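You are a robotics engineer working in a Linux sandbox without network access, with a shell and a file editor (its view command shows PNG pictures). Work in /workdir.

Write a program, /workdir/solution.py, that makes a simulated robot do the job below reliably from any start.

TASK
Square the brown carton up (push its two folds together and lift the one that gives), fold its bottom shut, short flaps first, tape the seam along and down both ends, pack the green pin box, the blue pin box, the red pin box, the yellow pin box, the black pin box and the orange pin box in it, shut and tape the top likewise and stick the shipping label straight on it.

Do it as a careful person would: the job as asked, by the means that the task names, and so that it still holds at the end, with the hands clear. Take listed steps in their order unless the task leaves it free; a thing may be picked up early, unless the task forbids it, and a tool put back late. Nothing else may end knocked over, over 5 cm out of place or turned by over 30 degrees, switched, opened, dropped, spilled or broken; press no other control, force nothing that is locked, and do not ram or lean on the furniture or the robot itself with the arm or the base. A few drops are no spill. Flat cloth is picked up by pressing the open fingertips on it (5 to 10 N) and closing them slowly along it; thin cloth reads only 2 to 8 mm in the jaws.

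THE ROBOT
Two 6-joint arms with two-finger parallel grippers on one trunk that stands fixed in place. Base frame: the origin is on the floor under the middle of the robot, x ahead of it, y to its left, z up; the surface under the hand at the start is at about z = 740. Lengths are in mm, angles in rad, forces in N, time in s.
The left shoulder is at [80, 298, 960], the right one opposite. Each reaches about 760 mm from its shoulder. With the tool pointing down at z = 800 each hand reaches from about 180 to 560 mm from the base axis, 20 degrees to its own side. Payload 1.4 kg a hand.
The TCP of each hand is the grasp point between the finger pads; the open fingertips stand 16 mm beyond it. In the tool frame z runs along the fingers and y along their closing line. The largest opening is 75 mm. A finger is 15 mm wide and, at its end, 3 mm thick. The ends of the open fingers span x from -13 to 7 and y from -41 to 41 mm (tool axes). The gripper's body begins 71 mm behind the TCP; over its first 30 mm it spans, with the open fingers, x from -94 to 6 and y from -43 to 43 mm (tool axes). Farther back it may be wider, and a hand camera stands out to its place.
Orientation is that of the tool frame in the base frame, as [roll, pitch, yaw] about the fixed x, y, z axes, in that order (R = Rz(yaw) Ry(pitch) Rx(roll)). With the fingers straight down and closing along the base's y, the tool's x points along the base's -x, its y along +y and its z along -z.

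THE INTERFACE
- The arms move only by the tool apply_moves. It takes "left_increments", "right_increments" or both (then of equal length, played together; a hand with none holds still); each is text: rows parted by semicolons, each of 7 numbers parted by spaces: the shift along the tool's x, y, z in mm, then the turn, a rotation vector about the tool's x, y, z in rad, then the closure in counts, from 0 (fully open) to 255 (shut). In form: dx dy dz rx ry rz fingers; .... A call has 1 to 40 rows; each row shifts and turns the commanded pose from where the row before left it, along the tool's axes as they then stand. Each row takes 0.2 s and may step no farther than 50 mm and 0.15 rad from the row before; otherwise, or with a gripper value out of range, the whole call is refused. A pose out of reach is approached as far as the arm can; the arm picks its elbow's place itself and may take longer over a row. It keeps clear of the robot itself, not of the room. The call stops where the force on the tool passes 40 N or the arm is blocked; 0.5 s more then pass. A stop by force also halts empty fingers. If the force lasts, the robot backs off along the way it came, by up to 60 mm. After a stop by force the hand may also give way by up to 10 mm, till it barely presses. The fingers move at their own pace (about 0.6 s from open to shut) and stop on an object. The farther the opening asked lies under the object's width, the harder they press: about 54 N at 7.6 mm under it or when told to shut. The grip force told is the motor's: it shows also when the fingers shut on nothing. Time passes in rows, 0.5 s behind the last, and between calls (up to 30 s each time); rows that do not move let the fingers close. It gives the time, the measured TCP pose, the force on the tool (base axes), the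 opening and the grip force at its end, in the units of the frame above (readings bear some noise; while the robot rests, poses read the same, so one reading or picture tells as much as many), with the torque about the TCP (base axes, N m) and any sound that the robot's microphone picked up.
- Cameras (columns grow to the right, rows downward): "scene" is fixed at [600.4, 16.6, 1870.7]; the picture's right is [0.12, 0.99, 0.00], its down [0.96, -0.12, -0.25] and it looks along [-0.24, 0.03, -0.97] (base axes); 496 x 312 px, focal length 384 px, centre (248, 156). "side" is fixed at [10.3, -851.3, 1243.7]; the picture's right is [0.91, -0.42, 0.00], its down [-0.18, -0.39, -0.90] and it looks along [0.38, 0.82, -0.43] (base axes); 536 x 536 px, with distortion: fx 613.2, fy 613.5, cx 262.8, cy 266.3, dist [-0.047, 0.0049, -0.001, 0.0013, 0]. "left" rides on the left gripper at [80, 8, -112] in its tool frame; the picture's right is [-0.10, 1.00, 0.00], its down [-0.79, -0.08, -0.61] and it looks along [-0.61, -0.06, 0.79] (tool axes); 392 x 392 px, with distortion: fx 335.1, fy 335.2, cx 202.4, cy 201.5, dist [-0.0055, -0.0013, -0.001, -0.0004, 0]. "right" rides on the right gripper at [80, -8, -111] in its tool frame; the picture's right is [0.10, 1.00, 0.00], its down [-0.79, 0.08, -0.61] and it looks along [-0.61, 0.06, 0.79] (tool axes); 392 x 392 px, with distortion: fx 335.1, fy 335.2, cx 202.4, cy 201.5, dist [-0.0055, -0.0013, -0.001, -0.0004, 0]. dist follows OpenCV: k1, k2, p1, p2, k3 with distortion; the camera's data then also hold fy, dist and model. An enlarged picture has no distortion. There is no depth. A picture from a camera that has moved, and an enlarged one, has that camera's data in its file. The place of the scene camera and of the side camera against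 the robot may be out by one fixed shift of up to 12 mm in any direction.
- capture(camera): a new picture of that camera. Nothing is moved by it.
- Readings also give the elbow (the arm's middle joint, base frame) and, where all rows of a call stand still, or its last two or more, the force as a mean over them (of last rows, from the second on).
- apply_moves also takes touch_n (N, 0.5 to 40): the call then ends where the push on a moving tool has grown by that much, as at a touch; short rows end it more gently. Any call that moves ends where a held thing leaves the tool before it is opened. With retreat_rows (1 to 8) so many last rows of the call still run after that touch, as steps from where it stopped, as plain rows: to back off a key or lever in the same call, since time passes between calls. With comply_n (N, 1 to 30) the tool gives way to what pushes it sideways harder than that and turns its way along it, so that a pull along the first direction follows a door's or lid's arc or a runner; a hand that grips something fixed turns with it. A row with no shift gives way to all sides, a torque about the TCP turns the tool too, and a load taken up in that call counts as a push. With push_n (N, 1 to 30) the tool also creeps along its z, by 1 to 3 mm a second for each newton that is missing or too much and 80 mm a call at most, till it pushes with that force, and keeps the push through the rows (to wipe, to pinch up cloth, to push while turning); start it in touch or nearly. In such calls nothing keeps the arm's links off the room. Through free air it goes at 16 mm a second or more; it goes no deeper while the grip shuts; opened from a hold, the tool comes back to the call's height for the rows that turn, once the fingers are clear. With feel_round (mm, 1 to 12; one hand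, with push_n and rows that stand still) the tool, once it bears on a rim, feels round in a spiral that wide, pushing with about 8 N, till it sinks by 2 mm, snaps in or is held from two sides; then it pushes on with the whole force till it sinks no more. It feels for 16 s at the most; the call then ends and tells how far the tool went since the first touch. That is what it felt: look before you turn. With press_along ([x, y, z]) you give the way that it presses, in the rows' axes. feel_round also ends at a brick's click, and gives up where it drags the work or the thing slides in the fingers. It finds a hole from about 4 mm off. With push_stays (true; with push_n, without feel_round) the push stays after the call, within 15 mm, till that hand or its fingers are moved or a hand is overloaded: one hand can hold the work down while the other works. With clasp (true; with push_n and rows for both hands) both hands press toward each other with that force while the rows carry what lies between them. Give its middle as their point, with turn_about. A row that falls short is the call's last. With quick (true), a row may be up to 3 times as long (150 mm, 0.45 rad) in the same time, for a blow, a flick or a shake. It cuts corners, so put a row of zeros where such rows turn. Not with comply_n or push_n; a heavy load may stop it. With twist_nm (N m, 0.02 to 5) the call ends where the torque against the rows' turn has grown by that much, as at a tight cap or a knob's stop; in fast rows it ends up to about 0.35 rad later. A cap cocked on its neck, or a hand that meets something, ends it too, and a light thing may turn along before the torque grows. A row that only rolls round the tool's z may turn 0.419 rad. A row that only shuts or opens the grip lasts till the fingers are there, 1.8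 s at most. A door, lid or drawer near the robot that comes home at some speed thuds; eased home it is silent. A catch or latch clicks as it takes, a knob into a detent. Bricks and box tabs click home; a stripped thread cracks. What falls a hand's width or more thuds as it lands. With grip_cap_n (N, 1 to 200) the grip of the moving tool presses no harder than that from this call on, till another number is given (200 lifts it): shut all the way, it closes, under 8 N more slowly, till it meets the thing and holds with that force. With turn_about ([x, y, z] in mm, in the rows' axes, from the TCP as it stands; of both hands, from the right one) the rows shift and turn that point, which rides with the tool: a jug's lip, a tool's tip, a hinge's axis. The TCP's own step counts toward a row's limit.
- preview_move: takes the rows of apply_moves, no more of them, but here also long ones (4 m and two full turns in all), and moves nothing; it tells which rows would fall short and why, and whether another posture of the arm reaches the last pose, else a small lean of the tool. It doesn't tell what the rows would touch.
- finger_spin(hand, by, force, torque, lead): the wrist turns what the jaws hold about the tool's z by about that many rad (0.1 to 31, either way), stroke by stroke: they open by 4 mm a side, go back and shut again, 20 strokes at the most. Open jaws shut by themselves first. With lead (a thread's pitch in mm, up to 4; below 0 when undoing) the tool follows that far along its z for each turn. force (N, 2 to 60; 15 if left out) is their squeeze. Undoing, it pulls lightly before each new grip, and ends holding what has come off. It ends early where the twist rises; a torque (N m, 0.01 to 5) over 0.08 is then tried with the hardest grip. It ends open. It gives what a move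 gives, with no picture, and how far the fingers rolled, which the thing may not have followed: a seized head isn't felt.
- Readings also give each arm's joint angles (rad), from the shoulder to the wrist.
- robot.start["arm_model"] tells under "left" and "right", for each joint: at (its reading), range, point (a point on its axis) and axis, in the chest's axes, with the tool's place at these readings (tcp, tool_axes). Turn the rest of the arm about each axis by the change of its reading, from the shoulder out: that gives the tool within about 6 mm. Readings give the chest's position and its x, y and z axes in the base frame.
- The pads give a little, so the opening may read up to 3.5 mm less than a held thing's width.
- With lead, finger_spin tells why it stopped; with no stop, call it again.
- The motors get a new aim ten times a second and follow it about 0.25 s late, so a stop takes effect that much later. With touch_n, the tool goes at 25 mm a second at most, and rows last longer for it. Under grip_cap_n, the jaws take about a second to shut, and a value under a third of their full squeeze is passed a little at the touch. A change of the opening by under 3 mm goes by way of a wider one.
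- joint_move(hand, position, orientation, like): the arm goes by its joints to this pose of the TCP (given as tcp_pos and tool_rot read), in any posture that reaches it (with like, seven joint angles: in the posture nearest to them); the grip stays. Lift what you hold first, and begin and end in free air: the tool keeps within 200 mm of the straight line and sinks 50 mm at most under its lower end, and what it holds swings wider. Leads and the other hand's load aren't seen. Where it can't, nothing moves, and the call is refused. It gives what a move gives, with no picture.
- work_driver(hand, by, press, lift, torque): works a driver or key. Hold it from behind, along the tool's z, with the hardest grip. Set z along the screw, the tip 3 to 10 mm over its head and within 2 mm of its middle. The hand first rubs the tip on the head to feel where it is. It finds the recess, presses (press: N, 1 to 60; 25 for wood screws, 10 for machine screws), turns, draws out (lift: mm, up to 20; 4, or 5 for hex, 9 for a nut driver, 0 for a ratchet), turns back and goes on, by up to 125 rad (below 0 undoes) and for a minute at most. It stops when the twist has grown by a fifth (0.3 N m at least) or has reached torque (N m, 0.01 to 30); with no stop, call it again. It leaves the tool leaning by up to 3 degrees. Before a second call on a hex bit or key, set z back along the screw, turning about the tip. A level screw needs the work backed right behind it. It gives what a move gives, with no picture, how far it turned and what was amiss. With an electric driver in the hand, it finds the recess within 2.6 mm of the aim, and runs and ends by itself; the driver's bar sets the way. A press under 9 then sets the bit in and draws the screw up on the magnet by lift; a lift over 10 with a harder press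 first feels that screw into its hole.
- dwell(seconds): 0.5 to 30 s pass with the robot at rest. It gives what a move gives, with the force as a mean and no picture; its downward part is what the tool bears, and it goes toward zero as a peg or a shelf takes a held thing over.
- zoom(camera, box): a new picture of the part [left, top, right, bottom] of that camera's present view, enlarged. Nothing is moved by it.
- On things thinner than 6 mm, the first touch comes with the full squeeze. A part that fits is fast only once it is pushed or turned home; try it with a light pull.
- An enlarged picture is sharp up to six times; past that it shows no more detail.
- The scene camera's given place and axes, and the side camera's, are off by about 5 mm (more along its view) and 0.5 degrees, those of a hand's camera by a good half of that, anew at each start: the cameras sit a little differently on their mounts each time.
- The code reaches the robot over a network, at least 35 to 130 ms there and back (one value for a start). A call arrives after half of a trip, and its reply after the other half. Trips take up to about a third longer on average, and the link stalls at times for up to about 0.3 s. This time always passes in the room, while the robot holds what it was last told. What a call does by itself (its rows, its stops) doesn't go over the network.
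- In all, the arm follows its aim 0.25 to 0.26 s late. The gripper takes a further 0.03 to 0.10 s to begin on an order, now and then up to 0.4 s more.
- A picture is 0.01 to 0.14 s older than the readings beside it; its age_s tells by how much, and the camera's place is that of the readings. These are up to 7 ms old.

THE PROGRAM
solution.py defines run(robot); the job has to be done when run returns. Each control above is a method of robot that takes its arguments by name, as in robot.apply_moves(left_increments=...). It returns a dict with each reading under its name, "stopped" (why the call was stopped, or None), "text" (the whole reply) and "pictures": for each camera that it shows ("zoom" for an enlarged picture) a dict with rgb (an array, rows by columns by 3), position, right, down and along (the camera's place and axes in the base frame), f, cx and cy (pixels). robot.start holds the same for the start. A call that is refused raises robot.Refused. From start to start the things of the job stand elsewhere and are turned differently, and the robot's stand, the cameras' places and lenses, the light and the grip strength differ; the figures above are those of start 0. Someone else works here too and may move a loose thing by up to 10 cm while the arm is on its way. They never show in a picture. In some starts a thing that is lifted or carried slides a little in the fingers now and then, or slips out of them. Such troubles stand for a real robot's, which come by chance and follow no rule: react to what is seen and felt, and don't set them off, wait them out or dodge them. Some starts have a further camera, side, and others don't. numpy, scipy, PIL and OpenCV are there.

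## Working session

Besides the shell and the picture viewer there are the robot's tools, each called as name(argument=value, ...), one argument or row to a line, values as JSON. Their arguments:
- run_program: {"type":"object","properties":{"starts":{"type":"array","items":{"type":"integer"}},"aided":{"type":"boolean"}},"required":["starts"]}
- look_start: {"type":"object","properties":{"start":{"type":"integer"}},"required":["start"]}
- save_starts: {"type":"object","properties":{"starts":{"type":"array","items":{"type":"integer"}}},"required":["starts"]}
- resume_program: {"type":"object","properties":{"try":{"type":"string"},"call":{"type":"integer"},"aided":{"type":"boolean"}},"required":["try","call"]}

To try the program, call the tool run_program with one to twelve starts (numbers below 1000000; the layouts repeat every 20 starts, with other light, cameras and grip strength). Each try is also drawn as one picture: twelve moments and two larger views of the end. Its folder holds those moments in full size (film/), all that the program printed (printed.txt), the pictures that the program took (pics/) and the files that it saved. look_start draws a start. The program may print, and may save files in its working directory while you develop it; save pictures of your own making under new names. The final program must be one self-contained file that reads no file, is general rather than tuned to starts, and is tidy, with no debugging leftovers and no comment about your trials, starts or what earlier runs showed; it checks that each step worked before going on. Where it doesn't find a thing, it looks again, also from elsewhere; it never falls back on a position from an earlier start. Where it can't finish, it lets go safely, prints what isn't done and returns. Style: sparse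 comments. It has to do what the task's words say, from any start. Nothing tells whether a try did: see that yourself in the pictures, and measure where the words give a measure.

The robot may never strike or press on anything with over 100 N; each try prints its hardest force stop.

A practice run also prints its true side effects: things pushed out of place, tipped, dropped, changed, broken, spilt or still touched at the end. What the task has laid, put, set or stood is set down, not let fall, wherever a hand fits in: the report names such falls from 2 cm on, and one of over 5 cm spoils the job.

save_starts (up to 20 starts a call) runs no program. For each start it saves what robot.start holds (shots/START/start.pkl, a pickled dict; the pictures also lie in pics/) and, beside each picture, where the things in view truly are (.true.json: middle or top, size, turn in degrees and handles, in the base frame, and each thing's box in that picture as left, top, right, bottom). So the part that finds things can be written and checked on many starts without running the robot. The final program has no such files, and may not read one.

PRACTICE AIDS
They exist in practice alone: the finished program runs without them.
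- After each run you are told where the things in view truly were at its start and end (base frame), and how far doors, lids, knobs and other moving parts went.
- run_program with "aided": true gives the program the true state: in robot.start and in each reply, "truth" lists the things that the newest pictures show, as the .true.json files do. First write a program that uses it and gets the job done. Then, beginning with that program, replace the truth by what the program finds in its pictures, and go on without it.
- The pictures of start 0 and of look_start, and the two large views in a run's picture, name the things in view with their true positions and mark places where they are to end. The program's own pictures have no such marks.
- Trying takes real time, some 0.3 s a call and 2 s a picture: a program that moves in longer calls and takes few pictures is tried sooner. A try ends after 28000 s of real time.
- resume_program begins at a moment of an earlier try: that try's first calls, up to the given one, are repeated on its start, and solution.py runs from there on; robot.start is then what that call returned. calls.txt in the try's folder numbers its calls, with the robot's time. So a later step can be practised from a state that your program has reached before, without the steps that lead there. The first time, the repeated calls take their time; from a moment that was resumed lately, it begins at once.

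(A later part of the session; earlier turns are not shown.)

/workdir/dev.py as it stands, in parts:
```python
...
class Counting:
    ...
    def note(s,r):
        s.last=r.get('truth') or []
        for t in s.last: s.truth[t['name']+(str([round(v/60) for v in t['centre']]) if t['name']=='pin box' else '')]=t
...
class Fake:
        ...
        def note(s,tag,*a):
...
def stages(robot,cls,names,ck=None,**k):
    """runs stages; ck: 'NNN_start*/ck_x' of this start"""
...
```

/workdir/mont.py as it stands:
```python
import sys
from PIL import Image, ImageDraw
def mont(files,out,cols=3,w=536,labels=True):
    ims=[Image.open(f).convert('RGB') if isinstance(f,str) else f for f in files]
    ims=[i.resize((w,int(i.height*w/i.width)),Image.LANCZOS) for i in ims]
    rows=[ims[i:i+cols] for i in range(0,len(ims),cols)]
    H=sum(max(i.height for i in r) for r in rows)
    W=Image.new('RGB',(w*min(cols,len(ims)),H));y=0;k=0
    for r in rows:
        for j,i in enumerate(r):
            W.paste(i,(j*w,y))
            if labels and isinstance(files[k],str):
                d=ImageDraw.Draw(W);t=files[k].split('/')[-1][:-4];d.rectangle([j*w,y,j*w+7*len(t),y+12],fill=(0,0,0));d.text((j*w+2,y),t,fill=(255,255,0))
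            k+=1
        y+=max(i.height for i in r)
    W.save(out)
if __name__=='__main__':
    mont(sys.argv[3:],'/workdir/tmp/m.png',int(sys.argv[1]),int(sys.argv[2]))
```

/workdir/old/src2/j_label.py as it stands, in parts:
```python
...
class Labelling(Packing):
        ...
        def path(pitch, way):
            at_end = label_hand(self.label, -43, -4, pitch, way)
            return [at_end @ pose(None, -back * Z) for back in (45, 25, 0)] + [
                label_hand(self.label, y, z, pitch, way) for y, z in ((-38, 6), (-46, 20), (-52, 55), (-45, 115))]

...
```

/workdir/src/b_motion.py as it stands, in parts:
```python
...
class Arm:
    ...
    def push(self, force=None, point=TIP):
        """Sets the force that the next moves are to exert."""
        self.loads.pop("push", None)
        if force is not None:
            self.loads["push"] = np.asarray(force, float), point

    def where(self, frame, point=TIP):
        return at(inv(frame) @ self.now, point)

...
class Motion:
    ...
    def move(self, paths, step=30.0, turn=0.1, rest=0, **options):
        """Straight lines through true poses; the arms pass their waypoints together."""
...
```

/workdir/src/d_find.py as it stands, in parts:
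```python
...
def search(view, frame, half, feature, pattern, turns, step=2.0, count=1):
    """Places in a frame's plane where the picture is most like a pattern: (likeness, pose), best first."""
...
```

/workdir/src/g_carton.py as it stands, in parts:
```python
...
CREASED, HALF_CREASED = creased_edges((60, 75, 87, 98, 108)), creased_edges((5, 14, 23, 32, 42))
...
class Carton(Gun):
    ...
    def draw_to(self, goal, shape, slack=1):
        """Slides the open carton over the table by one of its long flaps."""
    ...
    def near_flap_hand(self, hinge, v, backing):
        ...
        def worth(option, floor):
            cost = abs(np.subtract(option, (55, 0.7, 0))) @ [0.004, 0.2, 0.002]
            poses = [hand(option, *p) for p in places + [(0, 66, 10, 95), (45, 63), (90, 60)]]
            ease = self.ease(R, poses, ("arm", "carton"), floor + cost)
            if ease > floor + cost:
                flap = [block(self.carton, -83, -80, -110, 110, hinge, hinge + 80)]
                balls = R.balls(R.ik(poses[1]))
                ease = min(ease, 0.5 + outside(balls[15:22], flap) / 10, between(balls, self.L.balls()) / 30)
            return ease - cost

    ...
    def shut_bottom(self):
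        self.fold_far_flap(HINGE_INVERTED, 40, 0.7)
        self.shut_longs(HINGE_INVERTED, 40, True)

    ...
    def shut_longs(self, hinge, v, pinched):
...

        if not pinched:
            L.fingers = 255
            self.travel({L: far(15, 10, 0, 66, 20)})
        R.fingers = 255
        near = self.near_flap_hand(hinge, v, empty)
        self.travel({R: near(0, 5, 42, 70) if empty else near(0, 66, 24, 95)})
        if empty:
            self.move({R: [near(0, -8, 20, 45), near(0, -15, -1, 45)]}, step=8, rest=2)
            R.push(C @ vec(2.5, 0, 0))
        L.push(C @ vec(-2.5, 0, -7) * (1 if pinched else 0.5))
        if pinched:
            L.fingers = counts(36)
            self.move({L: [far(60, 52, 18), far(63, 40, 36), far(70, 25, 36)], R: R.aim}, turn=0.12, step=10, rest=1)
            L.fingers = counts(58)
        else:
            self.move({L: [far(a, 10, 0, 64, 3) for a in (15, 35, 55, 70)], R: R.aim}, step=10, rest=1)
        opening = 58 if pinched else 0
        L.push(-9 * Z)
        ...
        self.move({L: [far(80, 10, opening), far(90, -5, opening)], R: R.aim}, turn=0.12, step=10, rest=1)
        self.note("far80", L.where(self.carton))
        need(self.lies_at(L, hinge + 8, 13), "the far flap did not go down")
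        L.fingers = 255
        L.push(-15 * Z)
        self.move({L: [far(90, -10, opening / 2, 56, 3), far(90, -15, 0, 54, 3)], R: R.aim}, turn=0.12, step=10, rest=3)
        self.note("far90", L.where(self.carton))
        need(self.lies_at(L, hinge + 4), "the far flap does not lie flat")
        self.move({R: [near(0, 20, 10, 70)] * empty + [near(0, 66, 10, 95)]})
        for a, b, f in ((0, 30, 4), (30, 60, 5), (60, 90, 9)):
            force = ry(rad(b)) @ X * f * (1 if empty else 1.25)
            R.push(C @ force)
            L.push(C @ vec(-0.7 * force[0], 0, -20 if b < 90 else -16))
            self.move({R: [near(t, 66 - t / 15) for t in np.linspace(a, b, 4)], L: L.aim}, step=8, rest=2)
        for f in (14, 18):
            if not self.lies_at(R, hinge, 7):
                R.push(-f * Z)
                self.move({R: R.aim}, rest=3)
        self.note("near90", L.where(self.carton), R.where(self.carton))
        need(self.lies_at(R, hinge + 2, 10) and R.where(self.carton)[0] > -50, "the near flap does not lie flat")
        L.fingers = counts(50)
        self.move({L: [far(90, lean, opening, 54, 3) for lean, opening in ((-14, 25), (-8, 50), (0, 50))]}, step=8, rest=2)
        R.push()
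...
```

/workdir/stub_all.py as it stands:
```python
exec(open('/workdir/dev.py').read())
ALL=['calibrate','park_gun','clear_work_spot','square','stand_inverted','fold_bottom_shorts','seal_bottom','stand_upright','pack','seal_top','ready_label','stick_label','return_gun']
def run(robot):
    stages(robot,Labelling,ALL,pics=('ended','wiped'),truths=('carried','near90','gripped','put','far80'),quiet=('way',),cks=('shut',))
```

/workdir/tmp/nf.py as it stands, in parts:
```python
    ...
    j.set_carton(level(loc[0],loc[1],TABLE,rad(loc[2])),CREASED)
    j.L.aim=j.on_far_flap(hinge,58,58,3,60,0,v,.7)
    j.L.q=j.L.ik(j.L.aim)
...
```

```bash
cd /workdir && sed -i 's/j.L.aim=/j.L.last=/' tmp/nf.py && python3 tmp/nf.py; ls runs/067_start129/*.png | head -20
```

```text
(333, -154, 23.6)
   (np.float64(0.76), (40, 0.7, 90), [1.07, 1.42, 1.44, 1.08], [-0.54, -0.27, 2.34, 1.15, 0.74, 0.78])
   (np.float64(0.47), (47, 0.7, 90), [0.68, 0.93, 1.78, 1.29], [-0.59, -0.35, 2.44, 1.07, 0.66, 0.8])
   (np.float64(0.42), (47, 1.1, 90), [0.99, 0.71, 1.54, 1.5], [-0.6, -0.09, 2.34, 1.24, 0.62, 0.66])
   (np.float64(0.42), (40, 1.1, 90), [0.74, 1.15, 1.19, 1.5], [-0.55, -0.02, 2.26, 1.31, 0.69, 0.65])
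   (np.float64(0.36), (40, 0.35, 90), [0.8, 1.51, 1.64, 0.67], [-0.46, -0.54, 2.42, 1.0, 0.87, 0.91])
   (np.float64(0.35), (55, 1.1, -45), [0.85, 0.86, 0.52, 0.55], [-0.43, -0.46, 2.35, 1.13, 0.51, -1.2])
   (np.float64(0.25), (51, 0.7, 90), [0.45, 0.66, 1.96, 1.38], [-0.62, -0.4, 2.49, 1.01, 0.61, 0.81])
(336, -152, 25.3)
   (np.float64(0.76), (40, 0.7, 90), [1.17, 1.74, 1.44, 1.02], [-0.51, -0.23, 2.31, 1.15, 0.74, 0.77])
   (np.float64(0.69), (47, 1.1, 90), [0.98, 1.08, 1.54, 1.5], [-0.57, -0.05, 2.31, 1.24, 0.62, 0.66])
   (np.float64(0.58), (47, 0.7, 90), [0.8, 1.25, 1.78, 1.23], [-0.57, -0.31, 2.41, 1.06, 0.66, 0.79])
   (np.float64(0.56), (51, 1.1, 90), [1.02, 0.84, 1.75, 1.51], [-0.6, -0.09, 2.36, 1.19, 0.58, 0.67])
   (np.float64(0.4), (40, 1.1, 90), [0.72, 1.51, 1.19, 1.5], [-0.53, 0.01, 2.22, 1.32, 0.69, 0.64])
   (np.float64(0.36), (55, 1.1, 90), [0.76, 0.62, 1.97, 1.51], [-0.63, -0.14, 2.43, 1.13, 0.53, 0.7])
   (np.float64(0.36), (51, 0.7, 90), [0.56, 0.99, 1.96, 1.38], [-0.6, -0.35, 2.47, 1.0, 0.61, 0.81])
(341, -153, 26.6)
   (np.float64(0.75), (40, 0.7, 90), [1.28, 2.1, 1.44, 0.99], [-0.5, -0.18, 2.27, 1.15, 0.75, 0.76])
   (np.float64(0.72), (51, 1.1, 90), [1.14, 1.26, 1.75, 1.51], [-0.58, -0.05, 2.32, 1.19, 0.58, 0.66])
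   (np.float64(0.72), (47, 0.7, 90), [0.93, 1.63, 1.78, 1.19], [-0.55, -0.25, 2.37, 1.06, 0.66, 0.77])
   (np.float64(0.67), (47, 1.1, 90), [0.96, 1.5, 1.54, 1.5], [-0.56, -0.01, 2.27, 1.25, 0.62, 0.64])
   (np.float64(0.66), (55, 1.1, 90), [0.92, 1.04, 1.97, 1.51], [-0.61, -0.09, 2.38, 1.13, 0.53, 0.69])
   (np.float64(0.5), (51, 0.7, 90), [0.69, 1.38, 1.96, 1.34], [-0.58, -0.3, 2.43, 1.0, 0.61, 0.79])
   (np.float64(0.36), (40, 1.1, 90), [0.68, 1.93, 1.19, 1.5], [-0.51, 0.06, 2.17, 1.33, 0.7, 0.62])
(336, -156, 28.1)
   (np.float64(0.79), (47, 0.7, 90), [1.03, 1.6, 1.78, 1.09], [-0.58, -0.22, 2.34, 1.11, 0.67, 0.7])
   (np.float64(0.73), (55, 1.1, 90), [1.06, 0.99, 1.97, 1.51], [-0.63, -0.05, 2.35, 1.19, 0.54, 0.6])
   (np.float64(0.69), (51, 1.1, 90), [0.96, 1.22, 1.75, 1.51], [-0.6, -0.01, 2.29, 1.24, 0.59, 0.59])
   (np.float64(0.66), (40, 0.7, 90), [1.14, 2.08, 1.44, 0.9], [-0.52, -0.15, 2.25, 1.19, 0.75, 0.69])
   (np.float64(0.6), (51, 0.7, 90), [0.8, 1.34, 1.96, 1.24], [-0.61, -0.25, 2.4, 1.05, 0.61, 0.71])
   (np.float64(0.51), (47, 1.1, 90), [0.8, 1.46, 1.54, 1.5], [-0.57, 0.03, 2.24, 1.29, 0.64, 0.58])
   (np.float64(0.38), (55, 0.7, 90), [0.56, 1.1, 2.15, 1.4], [-0.64, -0.29, 2.46, 0.99, 0.56, 0.72])
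(337, -156, 33)
   (np.float64(0.79), (51, 0.7, 90), [1.17, 1.45, 1.96, 0.98], [-0.58, -0.13, 2.3, 1.11, 0.62, 0.6])
   (np.float64(0.76), (55, 0.7, 90), [0.94, 1.12, 2.15, 1.14], [-0.61, -0.16, 2.36, 1.05, 0.57, 0.61])
   (np.float64(0.65), (55, 1.1, 90), [0.91, 1.38, 1.97, 1.51], [-0.6, 0.07, 2.24, 1.26, 0.56, 0.51])
   (np.float64(0.63), (47, 0.7, 90), [1.24, 1.81, 1.78, 0.85], [-0.55, -0.1, 2.25, 1.16, 0.67, 0.6])
   (np.float64(0.46), (51, 1.1, 90), [0.74, 1.63, 1.75, 1.51], [-0.57, 0.1, 2.18, 1.31, 0.62, 0.5])
   (np.float64(0.45), (51, 0.35, 90), [0.71, 1.43, 2.13, 0.96], [-0.56, -0.38, 2.42, 0.91, 0.68, 0.69])
   (np.float64(0.44), (40, 0.7, 90), [0.97, 2.37, 1.44, 0.68], [-0.5, -0.04, 2.15, 1.24, 0.76, 0.6])
runs/067_start129/film.png
runs/067_start129/s01_failed_side.png
runs/067_start129/s02_failed.png
runs/067_start129/s03_failed_side.png
runs/067_start129/s04_failed.png
runs/067_start129/s05_failed_side.png
runs/067_start129/s06_failed.png
runs/067_start129/s07_failed_side.png
runs/067_start129/s08_failed.png
runs/067_start129/s09_locate.png
runs/067_start129/s10_ended_side.png
runs/067_start129/s11_locate.png
runs/067_start129/s12_locate.png
runs/067_start129/s13_locate.png
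runs/067_start129/s14_locate.png
runs/067_start129/s15_locate.png
runs/067_start129/s16_locate.png
runs/067_start129/s17_locate.png
runs/067_start129/s18_locate.png
runs/067_start129/s19_locate.png
```

```bash
cd /workdir && cat > tmp/e.py <<'E'
import sys;sys.path.insert(0,'.');from ed import *
sub('g_carton.py','''step=8, rest=2)
        for f in (14, 18):''','''step=8, rest=2)
            self.note("nearseg", b, L.where(self.carton), R.where(self.carton), at(inv(self.carton) @ R.aim, TIP))
        for f in (14, 18):''')
sub('g_carton.py','''[near(0, 66, 10, 95)]})
''','''[near(0, 66, 10, 95)]})
        self.note("nearseg", 0, L.where(self.carton), R.where(self.carton), at(inv(self.carton) @ R.aim, TIP))
''')
E
python3 tmp/e.py; cat > solution.py <<'E'
exec(open('/workdir/stub_all.py').read())
def go(j):
    j.bent=j.barred=False
    j.draw_to(j.work_spot,CREASED); j.shut_bottom()
def run(robot):
    k=open('/workdir/tmp/k').read().split()[0]
    stages(robot,Labelling,[go],k+'/ck_fold_bottom_shorts',pics=('nearseg',),truths=('nearseg','near90'),quiet=('way',))
E
echo 067_start129 > tmp/k; sed -n '120,170p' dev.py
```

```text
                pickle.dump((plain(a[-1]),s.L.__dict__,s.R.__dict__,getattr(s,'grasp',None),s.boxes,s.robot.last),open(f'h_{tag}_{s.robot.n}.pkl','wb'));a=a[:-1]
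            elif tag=='failed':
                T=shot(s,tag,vec(380,0,800),480);keep(s.robot.capture(camera='scene')['pictures']['scene']['rgb'],tag)
                extra=brief(T)+' '+' '.join(f"box{[int(v) for v in t['centre']]}t{t['tilt']}" for t in s.robot.last if t['name']=='pin box')
            elif tag in pics or ('*' in pics and tag not in quiet):
                c=s.focus if getattr(s,'focus',None) is not None else (at(s.carton,[0,0,110]),260)
                T=shot(s,tag,*c);extra=brief(T)
            elif tag in truths: extra=brief(s.robot.capture(camera='scene').get('truth'))
            elif tag=='flat': extra=brief([t for t in s.robot.last if 'now' not in t])
            if tag in cks: save(s,tag+str(s.robot.n))
            if tag not in quiet: log(f'{s.robot.t:.0f}s #{s.robot.n}',tag,*map(fmt,a),extra)
    return Dev
def stages(robot,cls,names,ck=None,**k):
    """runs stages; ck: 'NNN_start*/ck_x' of this start"""
    D=devcls(cls,**k)
    j=load(D,robot,ck) if ck else fresh(robot,D)
    try:
        for n in names:
            n,*a=n if isinstance(n,tuple) else (n,)
            if callable(n): n(j,*a);n=n.__name__
            else: getattr(j,n)(*a)
            save(j,n+''.join(map(str,a)))
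    except Failed as e: log('GAVE UP in',n,e);j.note('failed','end')
    except Exception: log(traceback.format_exc()[-900:])
    return j
```

resume_program(
  try="067_start129",
  call=155,
  aided=true,
)

```text
start 129: the program ran to its end; ended at 325 s after 38 calls; force stops 0; side effects: pk carton back bottom is still touched; pk carton front bottom is still touched; picture: runs/068_start129/film.png
truly, at the start (base frame, mm): brown carton middle [302.0, 130.0, 742.0], turned -90.0 degrees; pin box middle [315.0, 465.0, 755.0], turned -4.0 degrees; brown carton inside top [260.0, 130.0, 823.0], turned -90.0 degrees; pin box middle [385.0, 287.0, 755.0], turned 0.0 degrees; pin box middle [436.0, 457.0, 755.0], turned 110.0 degrees; pin box middle [298.0, 385.0, 755.0], turned 14.0 degrees; pin box middle [250.0, 300.0, 755.0], turned -20.0 degrees; pin box middle [521.0, 387.0, 755.0], turned -75.0 degrees; shipping label middle [246.0, -429.0, 815.0], turned -80.0 degrees; brown carton back wall middle [301.0, -30.0, 751.0], turned to 178.0 degrees (shut 90.0, open 0.0); brown carton back bottom flap middle [212.0, -29.0, 751.0], turned to 0.0 degrees (shut 90.0, open 0.0); brown carton back top flap middle [390.0, -30.0, 751.0], turned to 0.0 degrees (shut 90.0, open 0.0); brown carton front bottom flap middle [213.0, 131.0, 742.0], turned to 0.0 degrees (shut 90.0, open 0.0); brown carton left wall middle [302.0, 160.0, 748.0], turned to 2.0 degrees (shut 90.0, open 0.0); brown carton left bottom flap middle [217.0, 161.0, 748.0], turned to 0.0 degrees (shut 90.0, open 0.0); brown carton front top flap middle [391.0, 130.0, 742.0], turned to 0.0 degrees (shut 90.0, open 0.0)
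truly, at the end (base frame, mm): brown carton middle [291.0, -188.0, 869.0], turned -57.0 degrees; pin box middle [315.0, 465.0, 755.0], turned -4.0 degrees; brown carton inside top [360.0, -144.0, 910.0], turned -57.0 degrees; pin box middle [385.0, 287.0, 755.0], turned 0.0 degrees; pin box middle [436.0, 457.0, 755.0], turned 110.0 degrees; pin box middle [298.0, 385.0, 755.0], turned 14.0 degrees; pin box middle [250.0, 300.0, 755.0], turned -20.0 degrees; pin box middle [521.0, 387.0, 755.0], turned -75.0 degrees; shipping label middle [246.0, -429.0, 815.0], turned -80.0 degrees; brown carton left bottom flap middle [322.0, -87.0, 908.0], turned to 95.4 degrees (shut 90.0, open 0.0); brown carton back bottom flap middle [399.0, -127.0, 915.0], turned to 90.4 degrees (shut 90.0, open 0.0); brown carton back wall middle [432.0, -105.0, 867.0], turned to 92.4 degrees (shut 90.0, open 0.0); brown carton left wall middle [302.0, -52.0, 868.0], turned to 87.6 degrees (shut 90.0, open 0.0); brown carton right bottom flap middle [402.0, -206.0, 909.0], turned to 94.7 degrees (shut 90.0, open 0.0); brown carton front bottom flap middle [294.0, -186.0, 958.0], turned to 3.4 degrees (shut 90.0, open 0.0); brown carton right wall middle [422.0, -241.0, 868.0], turned to 87.6 degrees (shut 90.0, open 0.0)
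truly, parts that move: brown carton back wall turns from 90 (shut) to 0 (open) degrees: 178 at the start, 45 to 178 on the way, 92.4 at the end; brown carton back bottom flap turns from 90 (shut) to 0 (open) degrees: 0 at the start, -17.7 to 90.4 on the way, 90.4 at the end; brown carton back top flap turns from 90 (shut) to 0 (open) degrees: 0 at the start, 0 to 0.8 on the way, 0.6 at the end; brown carton front bottom flap turns from 90 (shut) to 0 (open) degrees: 0 at the start, -8.5 to 11.5 on the way, 3.4 at the end; brown carton left wall turns from 90 (shut) to 0 (open) degrees: 2 at the start, 2 to 135 on the way, 87.6 at the end; brown carton left bottom flap turns from 90 (shut) to 0 (open) degrees: 0 at the start, -0.4 to 171.7 on the way, 95.4 at the end; brown carton front top flap turns from 90 (shut) to 0 (open) degrees: 0 at the start, -2.4 to 2.1 on the way, 1.7 at the end; brown carton left top flap turns from 90 (shut) to 0 (open) degrees: 0 at the start, 0 to 0 on the way, -0 at the end
```

```bash
cd /workdir && cut -c1-220 runs/068_start129/log.txt; python3 mont.py 4 400 runs/068_start129/s0[1-4]_nearseg*
```

```text
265s #156 locate 0 (0.36) 0.00 <328,-40,740|0.9> from <328,-40,740|0.6> C[241, -44, 869] yaw-89 tilt90 gun[494, -435, 769] yaw74 tilt0 rbf=95
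265s #156 clasp (81.50,0,50) 0.90 
275s #161 drawing 2.90 
287s #168 locate 0 (0.34) 0.00 <336,-152,740|25.8> from <339,-158,740|26.6> C[259, -191, 869] yaw-64 tilt90 gun[494, -435, 769] yaw74 tilt0 rbf=95
297s #174 pinch 2.50 
300s #175 far55 
300s #175 clasp (40,0.70,90) 0.76 
310s #179 far80 [9.2 43.7 180.8] 
312s #180 far90 [33.4 45.1 180.2] 
314s #182 nearseg 0 [33.2 45.1 180.3] [-95.4 -52.8 240.0] [-96.0 -55.0 243.0] C[258, -189, 869] yaw-63 tilt90 backW=92 lbf=95 leftW=88 rbf=95 rightW=88
316s #184 nearseg 30 [39.3 44.4 178.0] [-61.5 -59.9 229.9] [-53.2 -60.0 235.4] C[271, -188, 869] yaw-61 tilt90 backW=92 fbf=12 lbf=95 leftW=88 rbf=95 rightW=88
319s #186 nearseg 60 [53.7 42.7 176.3] [-47.7 -59.2 199.4] [-29.3 -60.0 213.2] C[291, -187, 869] yaw-58 tilt91 backW=92 fbf=8 lbf=95 leftW=88 rbf=95 rightW=88
322s #188 nearseg 90 [58.7 42.5 178.1] [-50.1 -62.4 153.5] [-20.0 -60.0 183.0] C[293, -186, 869] yaw-57 tilt91 backW=92 lbf=95 leftW=88 rbf=95 rightW=88
325s #191 near90 [56.4 42.6 178.4] [-56.9 -76.5 130.2] C[291, -188, 869] yaw-57 tilt91 backW=92 fbf=3 lbf=95 leftW=88 rbf=95 rightW=88
GAVE UP in <function go at 0x7f722943a840> the near flap does not lie flat
325s #193 failed end C[291, -188, 869] yaw-57 tilt91 backW=92 fbf=3 lbf=95 leftW=88 rbf=95 rightW=88 box[315, 465, 755]t0 box[385, 287, 755]t0 box[436, 457, 755]t0 box[298, 385, 755]t0 box[250, 300, 755]t0 box[521, 387, 
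```

View /workdir/tmp/m.png

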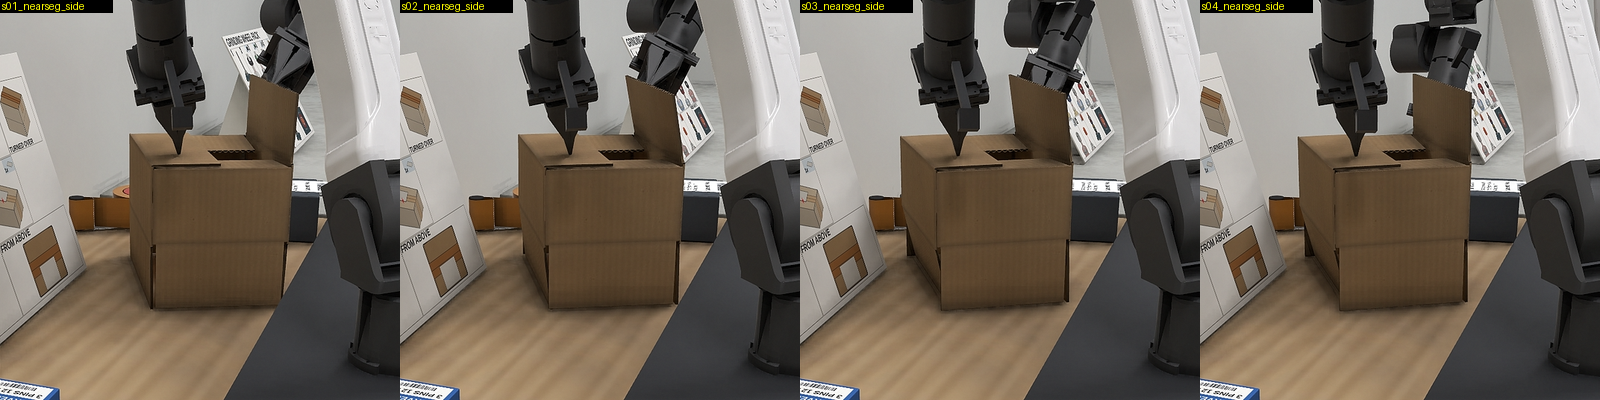

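```bash
cd /workdir && cat > tmp/near2.py <<'E'
import glob,re,numpy as np
b=[];t=[]
for f in sorted(glob.glob('runs/06[0-7]*/log.txt')):
    x0=None
    for l in open(f):
        m=re.search(r'far90 \[(.*?)\]',l)
        if m: x0=float(m.group(1).split()[0])
        m=re.search(r'near90 \[(.*?)\] \[(.*?)\]',l)
        if m:
            L=[float(x) for x in m.group(1).split()];R=[float(x) for x in m.group(2).split()]
            (b if L[2]>150 else t).append((round(x0),round(L[0]-x0),round(R[0])))
print(b);print(t)
E
python3 tmp/near2.py
cat > tmp/e.py <<'E'
import sys;sys.path.insert(0,'.');from ed import *
sub('g_carton.py','''        for a, b, f in ((0, 30, 4), (30, 60, 5), (60, 90, 9)):
            force = ry(rad(b)) @ X * f * (1 if empty else 1.25)
            R.push(C @ force)
            L.push(C @ vec(-0.7 * force[0], 0, -20 if b < 90 else -16))
            self.move({R: [near(t, 66 - t / 15) for t in np.linspace(a, b, 4)], L: L.aim}, step=8, rest=2)
''','''        start = L.where(self.carton)[0]
        for a, b, f in ((0, 20, 4), (20, 35, 5), (35, 60, 5), (60, 90, 9)):
            force = ry(rad(b)) @ X * f * (1 if empty else 1.25)
            slid = np.clip(L.where(self.carton)[0] - start, 0, 10)
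            R.push(C @ (force + 0.3 * slid * X))
            L.push(C @ vec(-force[0] - 0.7 * slid, 0, -20 if b < 90 else -16))
            self.move({R: [near(t, 66 - t / 15) for t in np.linspace(a, b, 4)], L: L.aim}, step=8, rest=2)
''')
E
python3 tmp/e.py
```

```text
[(28, 2, -26), (30, -1, -24), (27, -1, -26), (25, -3, -25), (27, -4, -24), (28, -2, -24), (25, -2, -24), (26, -2, -25), (27, -1, -24), (27, 0, -25), (26, -1, -25), (28, -2, -24), (26, -2, -26), (29, -3, -26), (25, 2, -25), (26, -1, -23), (27, -1, -25), (31, -2, -27), (27, -1, -26), (26, -4, -24), (28, -4, -24), (27, -2, -24), (29, -2, -24), (29, -1, -24), (29, -1, -22), (28, -1, -26), (24, 0, -24), (32, -3, -26), (28, 1, -24), (24, 0, -25), (28, -1, -25), (24, -3, -24), (24, 0, -26), (28, 0, -26), (26, -1, -26), (24, -2, -24), (24, -8, -56), (27, 0, -26), (25, 0, -25), (24, -4, -25), (19, 3, -22), (27, 0, -25), (28, 0, -25), (17, -4, -22), (27, -2, -25), (27, -4, -25), (21, 1, -23), (28, -3, -25), (28, -3, -25), (24, 0, -26), (22, -2, -25), (32, -3, -25), (24, 0, -23), (26, 0, -28), (24, 0, -24), (24, 25, -55), (30, 20, -57), (30, 11, -21), (24, 0, -23), (30, -1, -26), (28, -1, -25), (31, 23, -56), (25, 21, -55), (25, 18, -56), (25, 18, -57), (28, 9, -24), (26, -2, -22), (21, 0, -24), (19, 3, -25), (29, -2, -27), (26, -2, -26)]
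[(28, -1, -25), (27, 0, -26), (25, 0, -26), (28, -1, -25), (24, -1, -27), (22, 0, -26), (24, 0, -22), (20, 0, -24), (28, -1, -28), (27, 0, -28), (27, 0, -30), (26, 0, -28), (21, 0, -30), (27, 0, -25), (26, 0, -24), (20, 0, -25), (20, 0, -23), (23, 0, -30), (29, -1, -28), (29, 0, -24), (23, 0, -27), (22, -1, -29), (22, 0, -28), (26, -1, -28), (27, -2, -21), (26, 0, -30), (28, 0, -28), (25, 0, -27), (16, 0, -39), (25, -1, -27), (26, 0, -26), (25, -1, -28), (19, -1, -27), (18, 0, -25), (23, 0, -27), (25, -1, -28), (29, 0, -31), (11, 0, -28), (22, 0, -35), (23, 0, -27), (28, 0, -27), (25, 0, -29), (23, 0, -31), (28, -1, -31), (22, 0, -28), (22, 0, -28), (24, 0, -30), (26, 0, -30), (20, 0, -25)]
```

resume_program(
  try="067_start129",
  call=155,
  aided=true,
)

```text
start 129: the program ran to its end; ended at 328 s after 37 calls; force stops 0; side effects: pk carton back bottom is still touched; pk carton front bottom is still touched; picture: runs/069_start129/film.png
truly, at the start (base frame, mm): brown carton middle [302.0, 130.0, 742.0], turned -90.0 degrees; pin box middle [315.0, 465.0, 755.0], turned -4.0 degrees; brown carton inside top [260.0, 130.0, 823.0], turned -90.0 degrees; pin box middle [385.0, 287.0, 755.0], turned 0.0 degrees; pin box middle [436.0, 457.0, 755.0], turned 110.0 degrees; pin box middle [298.0, 385.0, 755.0], turned 14.0 degrees; pin box middle [250.0, 300.0, 755.0], turned -20.0 degrees; pin box middle [521.0, 387.0, 755.0], turned -75.0 degrees; shipping label middle [246.0, -429.0, 815.0], turned -80.0 degrees; brown carton back wall middle [301.0, -30.0, 751.0], turned to 178.0 degrees (shut 90.0, open 0.0); brown carton back bottom flap middle [212.0, -29.0, 751.0], turned to 0.0 degrees (shut 90.0, open 0.0); brown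 carton back top flap middle [390.0, -30.0, 751.0], turned to 0.0 degrees (shut 90.0, open 0.0); brown carton front bottom flap middle [213.0, 131.0, 742.0], turned to 0.0 degrees (shut 90.0, open 0.0); brown carton left wall middle [302.0, 160.0, 748.0], turned to 2.0 degrees (shut 90.0, open 0.0); brown carton left bottom flap middle [217.0, 161.0, 748.0], turned to 0.0 degrees (shut 90.0, open 0.0); brown carton front top flap middle [391.0, 130.0, 742.0], turned to 0.0 degrees (shut 90.0, open 0.0)
truly, at the end (base frame, mm): brown carton middle [258.0, -198.0, 868.0], turned -62.0 degrees; pin box middle [315.0, 465.0, 755.0], turned -4.0 degrees; brown carton inside top [330.0, -159.0, 911.0], turned -62.0 degrees; pin box middle [385.0, 287.0, 755.0], turned 0.0 degrees; pin box middle [436.0, 457.0, 755.0], turned 110.0 degrees; pin box middle [298.0, 385.0, 755.0], turned 14.0 degrees; pin box middle [250.0, 300.0, 755.0], turned -20.0 degrees; pin box middle [521.0, 387.0, 755.0], turned -75.0 degrees; shipping label middle [246.0, -429.0, 815.0], turned -80.0 degrees; brown carton left bottom flap middle [296.0, -100.0, 909.0], turned to 94.7 degrees (shut 90.0, open 0.0); brown carton front bottom flap middle [293.0, -178.0, 916.0], turned to 90.4 degrees (shut 90.0, open 0.0); brown carton back bottom flap middle [369.0, -145.0, 916.0], turned to 90.4 degrees (shut 90.0, open 0.0); brown carton left wall middle [278.0, -63.0, 868.0], turned to 87.6 degrees (shut 90.0, open 0.0); brown carton right bottom flap middle [366.0, -224.0, 909.0], turned to 94.7 degrees (shut 90.0, open 0.0); brown carton back wall middle [405.0, -126.0, 869.0], turned to 92.4 degrees (shut 90.0, open 0.0); brown carton right wall middle [384.0, -260.0, 868.0], turned to 87.6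 degrees (shut 90.0, open 0.0)
truly, parts that move: brown carton back wall turns from 90 (shut) to 0 (open) degrees: 178 at the start, 91.5 to 178 on the way, 92.4 at the end; brown carton back bottom flap turns from 90 (shut) to 0 (open) degrees: 0 at the start, -2.4 to 90.4 on the way, 90.4 at the end; brown carton back top flap turns from 90 (shut) to 0 (open) degrees: 0 at the start, 0 to 1 on the way, 1 at the end; brown carton front bottom flap turns from 90 (shut) to 0 (open) degrees: 0 at the start, -4.6 to 90.4 on the way, 90.4 at the end; brown carton left wall turns from 90 (shut) to 0 (open) degrees: 2 at the start, 2 to 88.5 on the way, 87.6 at the end; brown carton left bottom flap turns from 90 (shut) to 0 (open) degrees: 0 at the start, 0 to 96.1 on the way, 94.7 at the end; brown carton front top flap turns from 90 (shut) to 0 (open) degrees: 0 at the start, -9.6 to 1.9 on the way, 1.9 at the end; brown carton right wall turns from 90 (shut) to 0 (open) degrees: 88.5 at the start, 87.6 to 88.5 on the way, 87.6 at the end
```

```bash
cd /workdir && cut -c1-200 runs/069_start129/log.txt | tail -n +7
```

```text
298s #172 clasp (47,1.10,90) 0.67 
308s #176 far80 [4.5 37.9 180.8] 
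310s #177 far90 [23.3 40.9 180.5] 
312s #179 nearseg 0 [23.3 40.9 180.5] [-96.3 -53.3 244.5] [-96.0 -55.0 243.0] C[260, -190, 869] yaw-64 tilt90 backW=92 lbf=95 leftW=88 rbf=95
314s #181 nearseg 20 [21.2 39.8 178.9] [-68.2 -58.6 237.8] [-63.5 -60.0 239.8] C[263, -189, 869] yaw-64 tilt90 backW=92 fbf=14 lbf=95 leftW=88 rbf=95 rightW=88
316s #183 nearseg 35 [29.1 38.2 179.0] [-55.9 -57.1 228.9] [-48.4 -60.0 232.6] C[275, -188, 869] yaw-62 tilt90 backW=92 fbf=16 lbf=95 leftW=88 rbf=95 rightW=88
319s #185 nearseg 60 [27.5 38.0 178.6] [-34.6 -56.4 214.3] [-29.3 -60.0 213.2] C[272, -190, 869] yaw-62 tilt90 backW=92 fbf=50 lbf=95 leftW=88 rbf=95 rightW=88
321s #187 nearseg 90 [25.3 37.3 180.6] [-26.0 -57.7 188.8] [-20.0 -60.0 183.0] C[269, -191, 869] yaw-62 tilt90 backW=92 fbf=85 lbf=95 leftW=88 rbf=95 rightW=88
324s #190 near90 [24.7 37.3 180.1] [-27.0 -58.3 186.5] C[269, -192, 869] yaw-62 tilt90 backW=92 lbf=95 leftW=88 rbf=95 rightW=88
CHECKPOINT go call 192 t 327.6
```

```bash
cd /workdir && cat > tmp/e.py <<'E'
import sys;sys.path.insert(0,'.');from ed import *
sub('g_carton.py','''((0, 20, 4), (20, 35, 5), (35, 60, 5), (60, 90, 9)):''','''((0, 20, 4), (20, 30, 6), (30, 40, 6), (40, 60, 5), (60, 90, 9)):''',
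'''- start, 0, 10)
            R.push(C @ (force + 0.3 * slid * X))
            L.push(C @ vec(-force[0] - 0.7 * slid, 0, -20 if b < 90 else -16))''','''- start, 0, 8) + 2 * (not pinched)
            R.push(C @ force)
            L.push(C @ (vec(-force[0] - 0.8 * slid, 0, -22) if b < 90 else -16 * Z))''',
'''@ [0.004, 0.2, 0.002]''','''@ [0.008, 0.2, 0.002]''')
E
python3 tmp/e.py; sed -i "s/pics=('nearseg',),//" solution.py
```

```text
(no output)
```

resume_program(
  try="067_start129",
  call=155,
  aided=true,
)

```text
start 129: the program ran to its end; ended at 327 s after 39 calls; force stops 0; side effects: pk carton back bottom is still touched; pk carton front bottom is still touched; picture: runs/070_start129/film.png
truly, at the start (base frame, mm): brown carton middle [302.0, 130.0, 742.0], turned -90.0 degrees; pin box middle [315.0, 465.0, 755.0], turned -4.0 degrees; brown carton inside top [260.0, 130.0, 823.0], turned -90.0 degrees; pin box middle [385.0, 287.0, 755.0], turned 0.0 degrees; pin box middle [436.0, 457.0, 755.0], turned 110.0 degrees; pin box middle [298.0, 385.0, 755.0], turned 14.0 degrees; pin box middle [250.0, 300.0, 755.0], turned -20.0 degrees; pin box middle [521.0, 387.0, 755.0], turned -75.0 degrees; shipping label middle [246.0, -429.0, 815.0], turned -80.0 degrees; brown carton back wall middle [301.0, -30.0, 751.0], turned to 178.0 degrees (shut 90.0, open 0.0); brown carton back bottom flap middle [212.0, -29.0, 751.0], turned to 0.0 degrees (shut 90.0, open 0.0); brown carton back top flap middle [390.0, -30.0, 751.0], turned to 0.0 degrees (shut 90.0, open 0.0); brown carton front bottom flap middle [213.0, 131.0, 742.0], turned to 0.0 degrees (shut 90.0, open 0.0); brown carton left wall middle [302.0, 160.0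, 748.0], turned to 2.0 degrees (shut 90.0, open 0.0); brown carton left bottom flap middle [217.0, 161.0, 748.0], turned to 0.0 degrees (shut 90.0, open 0.0); brown carton front top flap middle [391.0, 130.0, 742.0], turned to 0.0 degrees (shut 90.0, open 0.0)
truly, at the end (base frame, mm): brown carton middle [258.0, -185.0, 869.0], turned -63.0 degrees; pin box middle [315.0, 465.0, 755.0], turned -4.0 degrees; brown carton inside top [331.0, -149.0, 911.0], turned -63.0 degrees; pin box middle [385.0, 287.0, 755.0], turned 0.0 degrees; pin box middle [436.0, 457.0, 755.0], turned 110.0 degrees; pin box middle [298.0, 385.0, 755.0], turned 14.0 degrees; pin box middle [250.0, 300.0, 755.0], turned -20.0 degrees; pin box middle [521.0, 387.0, 755.0], turned -75.0 degrees; shipping label middle [246.0, -429.0, 815.0], turned -80.0 degrees; brown carton left bottom flap middle [299.0, -89.0, 910.0], turned to 94.7 degrees (shut 90.0, open 0.0); brown carton back bottom flap middle [370.0, -136.0, 917.0], turned to 90.4 degrees (shut 90.0, open 0.0); brown carton front bottom flap middle [294.0, -167.0, 917.0], turned to 90.4 degrees (shut 90.0, open 0.0); brown carton left wall middle [282.0, -52.0, 869.0], turned to 87.6 degrees (shut 90.0, open 0.0); brown carton right bottom flap middle [365.0, -215.0, 910.0], turned to 94.7 degrees (shut 90.0, open 0.0); brown carton back wall middle [407.0, -118.0, 869.0], turned to 92.4 degrees (shut 90.0, open 0.0); brown carton right wall middle [382.0, -252.0, 869.0], turned to 87.6 degrees (shut 90.0, open 0.0)
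truly, parts that move: brown carton back wall turns from 90 (shut) to 0 (open) degrees: 178 at the start, 91.2 to 178 on the way, 92.4 at the end; brown carton back bottom flap turns from 90 (shut) to 0 (open) degrees: 0 at the start, -2.4 to 90.4 on the way, 90.4 at the end; brown carton back top flap turns from 90 (shut) to 0 (open) degrees: 0 at the start, 0 to 0.4 on the way, 0.4 at the end; brown carton front bottom flap turns from 90 (shut) to 0 (open) degrees: 0 at the start, -8.7 to 90.4 on the way, 90.4 at the end; brown carton left wall turns from 90 (shut) to 0 (open) degrees: 2 at the start, 2 to 88.8 on the way, 87.6 at the end; brown carton left bottom flap turns from 90 (shut) to 0 (open) degrees: 0 at the start, 0 to 95.7 on the way, 94.7 at the end; brown carton front top flap turns from 90 (shut) to 0 (open) degrees: 0 at the start, -3 to 2.5 on the way, 2.1 at the end; brown carton right wall turns from 90 (shut) to 0 (open) degrees: 88.5 at the start, 87.6 to 88.8 on the way, 87.6 at the end
```

```bash
cd /workdir && cut -c1-170 runs/070_start129/log.txt | tail -n +7; echo 067_start124 > tmp/k; awk '/CHECKPOINT pack/{f=1} f{print; n++} n>42{exit}' runs/067_start124/log.txt | cut -c1-200
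```

```text
300s #174 clasp (40,0.70,90) 0.70 
310s #178 far80 [4.0 42.0 180.1] 
312s #179 far90 [27.1 43.7 180.5] 
313s #181 nearseg 0 [27.1 43.7 180.5] [-96.8 -51.6 239.7] [-96.0 -55.0 243.0] C[259, -185, 869] yaw-63 tilt90 backW=92 lbf=95 leftW=88 rbf=95 rightW=88
315s #183 nearseg 20 [25.1 43.6 178.0] [-67.6 -58.5 238.2] [-63.5 -60.0 239.8] C[262, -183, 869] yaw-63 tilt90 backW=92 fbf=14 lbf=95 leftW=88 rbf=95 rightW=88
317s #185 nearseg 30 [24.3 43.0 178.5] [-57.3 -58.7 234.6] [-53.2 -60.0 235.4] C[262, -183, 869] yaw-63 tilt90 backW=92 fbf=24 lbf=95 leftW=88 rbf=95 rightW=88
319s #187 nearseg 40 [25.2 43.0 178.6] [-47.5 -57.7 228.7] [-43.9 -60.0 229.4] C[263, -183, 869] yaw-63 tilt90 backW=92 fbf=36 lbf=95 leftW=88 rbf=95 rightW=88
321s #189 nearseg 60 [25.2 44.0 177.3] [-33.6 -57.6 214.6] [-29.3 -60.0 213.2] C[263, -183, 869] yaw-63 tilt90 backW=92 fbf=55 lbf=95 leftW=88 rbf=95 rightW=88
323s #191 nearseg 90 [25.0 43.3 179.4] [-26.8 -58.0 181.7] [-20.0 -60.0 183.0] C[260, -184, 869] yaw-63 tilt90 backW=92 lbf=95 leftW=88 rbf=95 rightW=88
323s #192 near90 [25.0 43.3 179.4] [-26.8 -58.0 181.7] C[260, -184, 869] yaw-63 tilt90 backW=92 lbf=95 leftW=88 rbf=95 rightW=88
CHECKPOINT go call 194 t 326.6
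CHECKPOINT pack call 656 t 1055.7
1060s #658 locate 0 (0.30) 0.00 <335,-43,740|37.4> from <335,-42,740|37.8> C[395, -8, 790] yaw-53 tilt90 btf=7 gun[177, -565, 769] yaw-6 tilt0
1060s #658 clasp (81.50,0,35) 1.00 
1070s #664 drawing 2.30 
1082s #671 locate 0 (0.37) 0.00 <359,-150,740|28.2> from <337,-160,740|26.0> C[424, -123, 790] yaw-62 tilt90 backW=92 btf=7 gun[177, -565, 769] yaw-6 tilt0 rightW=88
1082s #671 clasp (81.50,0,35) 1.00 
1092s #677 drawing 2.80 
1104s #684 locate 0 (0.38) 0.00 <360,-149,740|28.2> from <337,-160,740|26.0> C[425, -123, 790] yaw-63 tilt90 backW=92 btf=7 gun[177, -565, 769] yaw-6 tilt0 rightW=88
1104s #684 clasp (81.50,0,35) 1.00 
1111s #687 drawing 2.50 
1122s #694 locate 0 (0.38) 0.00 <356,-151,740|27.4> from <337,-160,740|26.0> C[423, -126, 790] yaw-63 tilt90 backW=92 btf=7 gun[177, -565, 769] yaw-6 tilt0 rightW=88
1132s #698 lag 28 52.92 
1132s #700 failed the short flaps do not fold in C[433, -137, 790] yaw-69 tilt90 btf=7 leftW=88 rightW=88 box[358, -240, 762]t0 box[412, -214, 762]t0 box[385, -131, 761]t5 box[334, -153, 761]t5 box[39
1145s #708 locate 0 (0.26) 0.00 <355,-171,740|17.3> from <356,-151,740|27.4> C[428, -157, 790] yaw-73 tilt90 backW=92 btf=7 gun[177, -565, 769] yaw-6 tilt0 rightW=88
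1145s #709 locate 0 (0.26,0.16) 0.00 <355,-171,740|17.3> from <356,-151,740|27.4> C[428, -157, 790] yaw-73 tilt90 backW=92 btf=7 gun[177, -565, 769] yaw-6 tilt0 rightW=88
1145s #709 clasp (81.50,0,50) 0.90 
1157s #715 drawing 2.60 
1168s #722 locate 0 (0.32) 0.00 <355,-154,740|29.2> from <337,-160,740|26.0> C[420, -127, 790] yaw-61 tilt90 backW=92 btf=7 gun[177, -565, 769] yaw-6 tilt0 rightW=88
1168s #722 clasp (81.50,0,35) 1.00 
1178s #727 drawing 2.40 
1189s #734 locate 0 (0.31) 0.00 <355,-154,740|27.3> from <337,-160,740|26.0> C[421, -129, 790] yaw-63 tilt90 backW=92 btf=7 gun[177, -565, 769] yaw-6 tilt0 rightW=88
1189s #734 clasp (81.50,0,35) 1.00 
1200s #740 drawing 2.50 
1211s #747 locate 0 (0.29) 0.00 <357,-155,740|26.0> from <337,-160,740|26.0> C[423, -128, 790] yaw-64 tilt90 backW=92 btf=7 gun[177, -565, 769] yaw-6 tilt0 rightW=88
1211s #747 clasp (0,35) 1.00 
1228s #757 splayed 
1228s #757 clasp (0,35) 1.00 
1239s #766 splayed 
1249s #771 lag 28 6.50 
1251s #772 lag 55 1.69 
1253s #773 lag 90 -3.96 
1253s #773 shorts [37.1 49.1 105.9] [-33.5 -48.1 98.1] 
1257s #777 across [37.0 49.7 104.6] [-34.1 -8.9 93.1] 
1259s #778 held [-34.4 -8.4 95.1] 
1264s #782 pinch 2.40 
1267s #783 far55 
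1269s #784 clasp (47,0.70,-45) 0.88 
1276s #788 far80 [-3.5 75.4 106.1] C[431, -140, 790] yaw-65 tilt90 backW=92 leftW=88
1278s #789 far90 [21.6 76.9 104.5] 
1286s #794 near90 [21.6 77.0 103.8] [-34.7 -12.7 101.5] C[428, -139, 790] yaw-64 tilt90 backW=92 leftW=88
CHECKPOINT shut796 call 796 t 1290.0
1290s #796 shut [-1.9 79.1 103.4] 
1295s #798 locate 0 (0.28) 0.00 <350,-166,740|25.8> from <357,-155,740|26.0> C[428, -139, 790] yaw-64 tilt90 backW=92 leftW=88
```

```bash
cd /workdir && cat build.py unused.py; python3 build.py tmp/built.py; python3 unused.py tmp/built.py; grep -n "option, ease = \|, ease = \|score = \|room = \|ties\|\.force\b\|deg" tmp/built.py | cut -c1-150; awk 'length>130{print FILENAME": "FNR": "length}' tmp/built.py
```

```text
import ast,glob,re,sys
s=''.join(open(f).read() for f in sorted(glob.glob('/workdir/src/*.py')))
lines=s.split('\n');drop=set()
for n in ast.walk(ast.parse(s)):
    if isinstance(n,ast.Expr) and isinstance(n.value,ast.Call) and getattr(n.value.func,'attr','')=='note': drop|=set(range(n.lineno-1,n.end_lineno))
    if isinstance(n,ast.FunctionDef) and n.name=='note': drop|=set(range(n.lineno-1,n.end_lineno+1))
s='\n'.join(l for i,l in enumerate(lines) if i not in drop)
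s=re.sub(r'except Failed as trouble:(\n\s+if attempt ==)',r'except Failed:\1',s)
ast.parse(s);open(sys.argv[1] if len(sys.argv)>1 else '/workdir/solution.py','w').write(s);print(len(s.split('\n')),'lines')
import ast,sys,re
s=open(sys.argv[1]).read();t=ast.parse(s)
for f in ast.walk(t):
    if isinstance(f,ast.FunctionDef):
        st={n.id:n.lineno for n in ast.walk(f) if isinstance(n,ast.Name) and isinstance(n.ctx,ast.Store)}
        st.update({a.arg:f.lineno for a in f.args.args})
        ld={n.id for n in ast.walk(f) if isinstance(n,ast.Name) and isinstance(n.ctx,ast.Load)}
        for k,l in st.items():
            if k not in ld and k not in('_','self'): print('local',f.name,k,l)
for f in ast.walk(t):
    names=[f.name] if isinstance(f,(ast.FunctionDef,ast.ClassDef)) else [n.id for x in f.targets for n in ast.walk(x) if isinstance(n,ast.Name)] if isinstance(f,ast.Assign) and f.col_offset==0 else [a.asname or a.name for a in f.names] if isinstance(f,(ast.Import,ast.ImportFrom)) else []
    for n in names:
        if len(re.findall(r'\b'+n+r'\b',s))<2: print('global',n)
ld={n.attr for n in ast.walk(t) if isinstance(n,ast.Attribute) and isinstance(n.ctx,ast.Load)}
print('attrs',{n.attr for n in ast.walk(t) if isinstance(n,ast.Attribute) and isinstance(n.ctx,ast.Store)}-ld)
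print('long',[(i+1,len(l)) for i,l in enumerate(s.split('\n')) if len(l)>130])
2621 lines
local fit_edges score 881
local look_for_flat score 1475
local carry ease 1642
local draw ease 1721
local tip_up k 1773
local true_up ease 1803
local splay ease 1948
local pinning ease 2107
local restage ease 2375
local restage room 2388
local take_label ease 2512
local choose ease 1642
local step attempt 1697
global deg
attrs {'ties', 'force'}
long [(1055, 133), (2105, 135)]
18:rad, deg = np.radians, np.degrees
233:        self.force = np.array(reply.get(n + "_mean force", reply[n + "_force"]), float)
683:        self.ties = sum(m < 1 and any(not views[i].side for i, _ in t) for t, m in zip(tracks, miss))
1276:            room = (outside(placed(place, GUN_PLAN), things) + 2) / 15
1302:            H, ease = self.grasp_for([self.gun, *bound_for], grasps)
1642:            option, ease = best_of(itertools.product(leans, range(-20, 91, 5), rolls), worth)
1721:        option, ease = best_of(itertools.product((81.5, -81.5), (0, 40, 80), (35, 20, 50)), worth)
1764:        option, ease = best_of(itertools.product(
1803:        chosen, ease = best_of([{arm: choose(arm, arm.side * u) for arm in arms} for u in (81.5, -81.5)],
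1922:        option, ease = best_of(itertools.product((55, 47, 40, 33), (0.7, 0.35, 1.1, 1.6), (0, -45, 45, -90, 90)), worth)
1948:            option, ease = best_of(itertools.product((0, 40, 70), (35, 20, 50)), lambda o, floor: self.ease(
2079:        room = outside(R.balls(R.ik(self.gun_on(self.top, 130, 0, END_LEAN))), [MAST])
2107:        option, ease = best_of(itertools.product((20, -20, 55, -60, 90), (0.5, 0.8, 1.1, 1.5, 1.9), (0.4, 0.8, 0, 1.3, -0.3),
2375:        (box, H), ease = self.pick_for(name, grasps)
2388:        place, room = best_of([level(x, y, TABLE + height, math.atan2(300 - y, 60 - x) + rad(yaw))
2512:        (pitch, swing), ease = self.label_pinch()
2567:        parked, ease = self.gun, self.label_pinch()[1]
tmp/built.py: 1055: 133
tmp/built.py: 2105: 135
```

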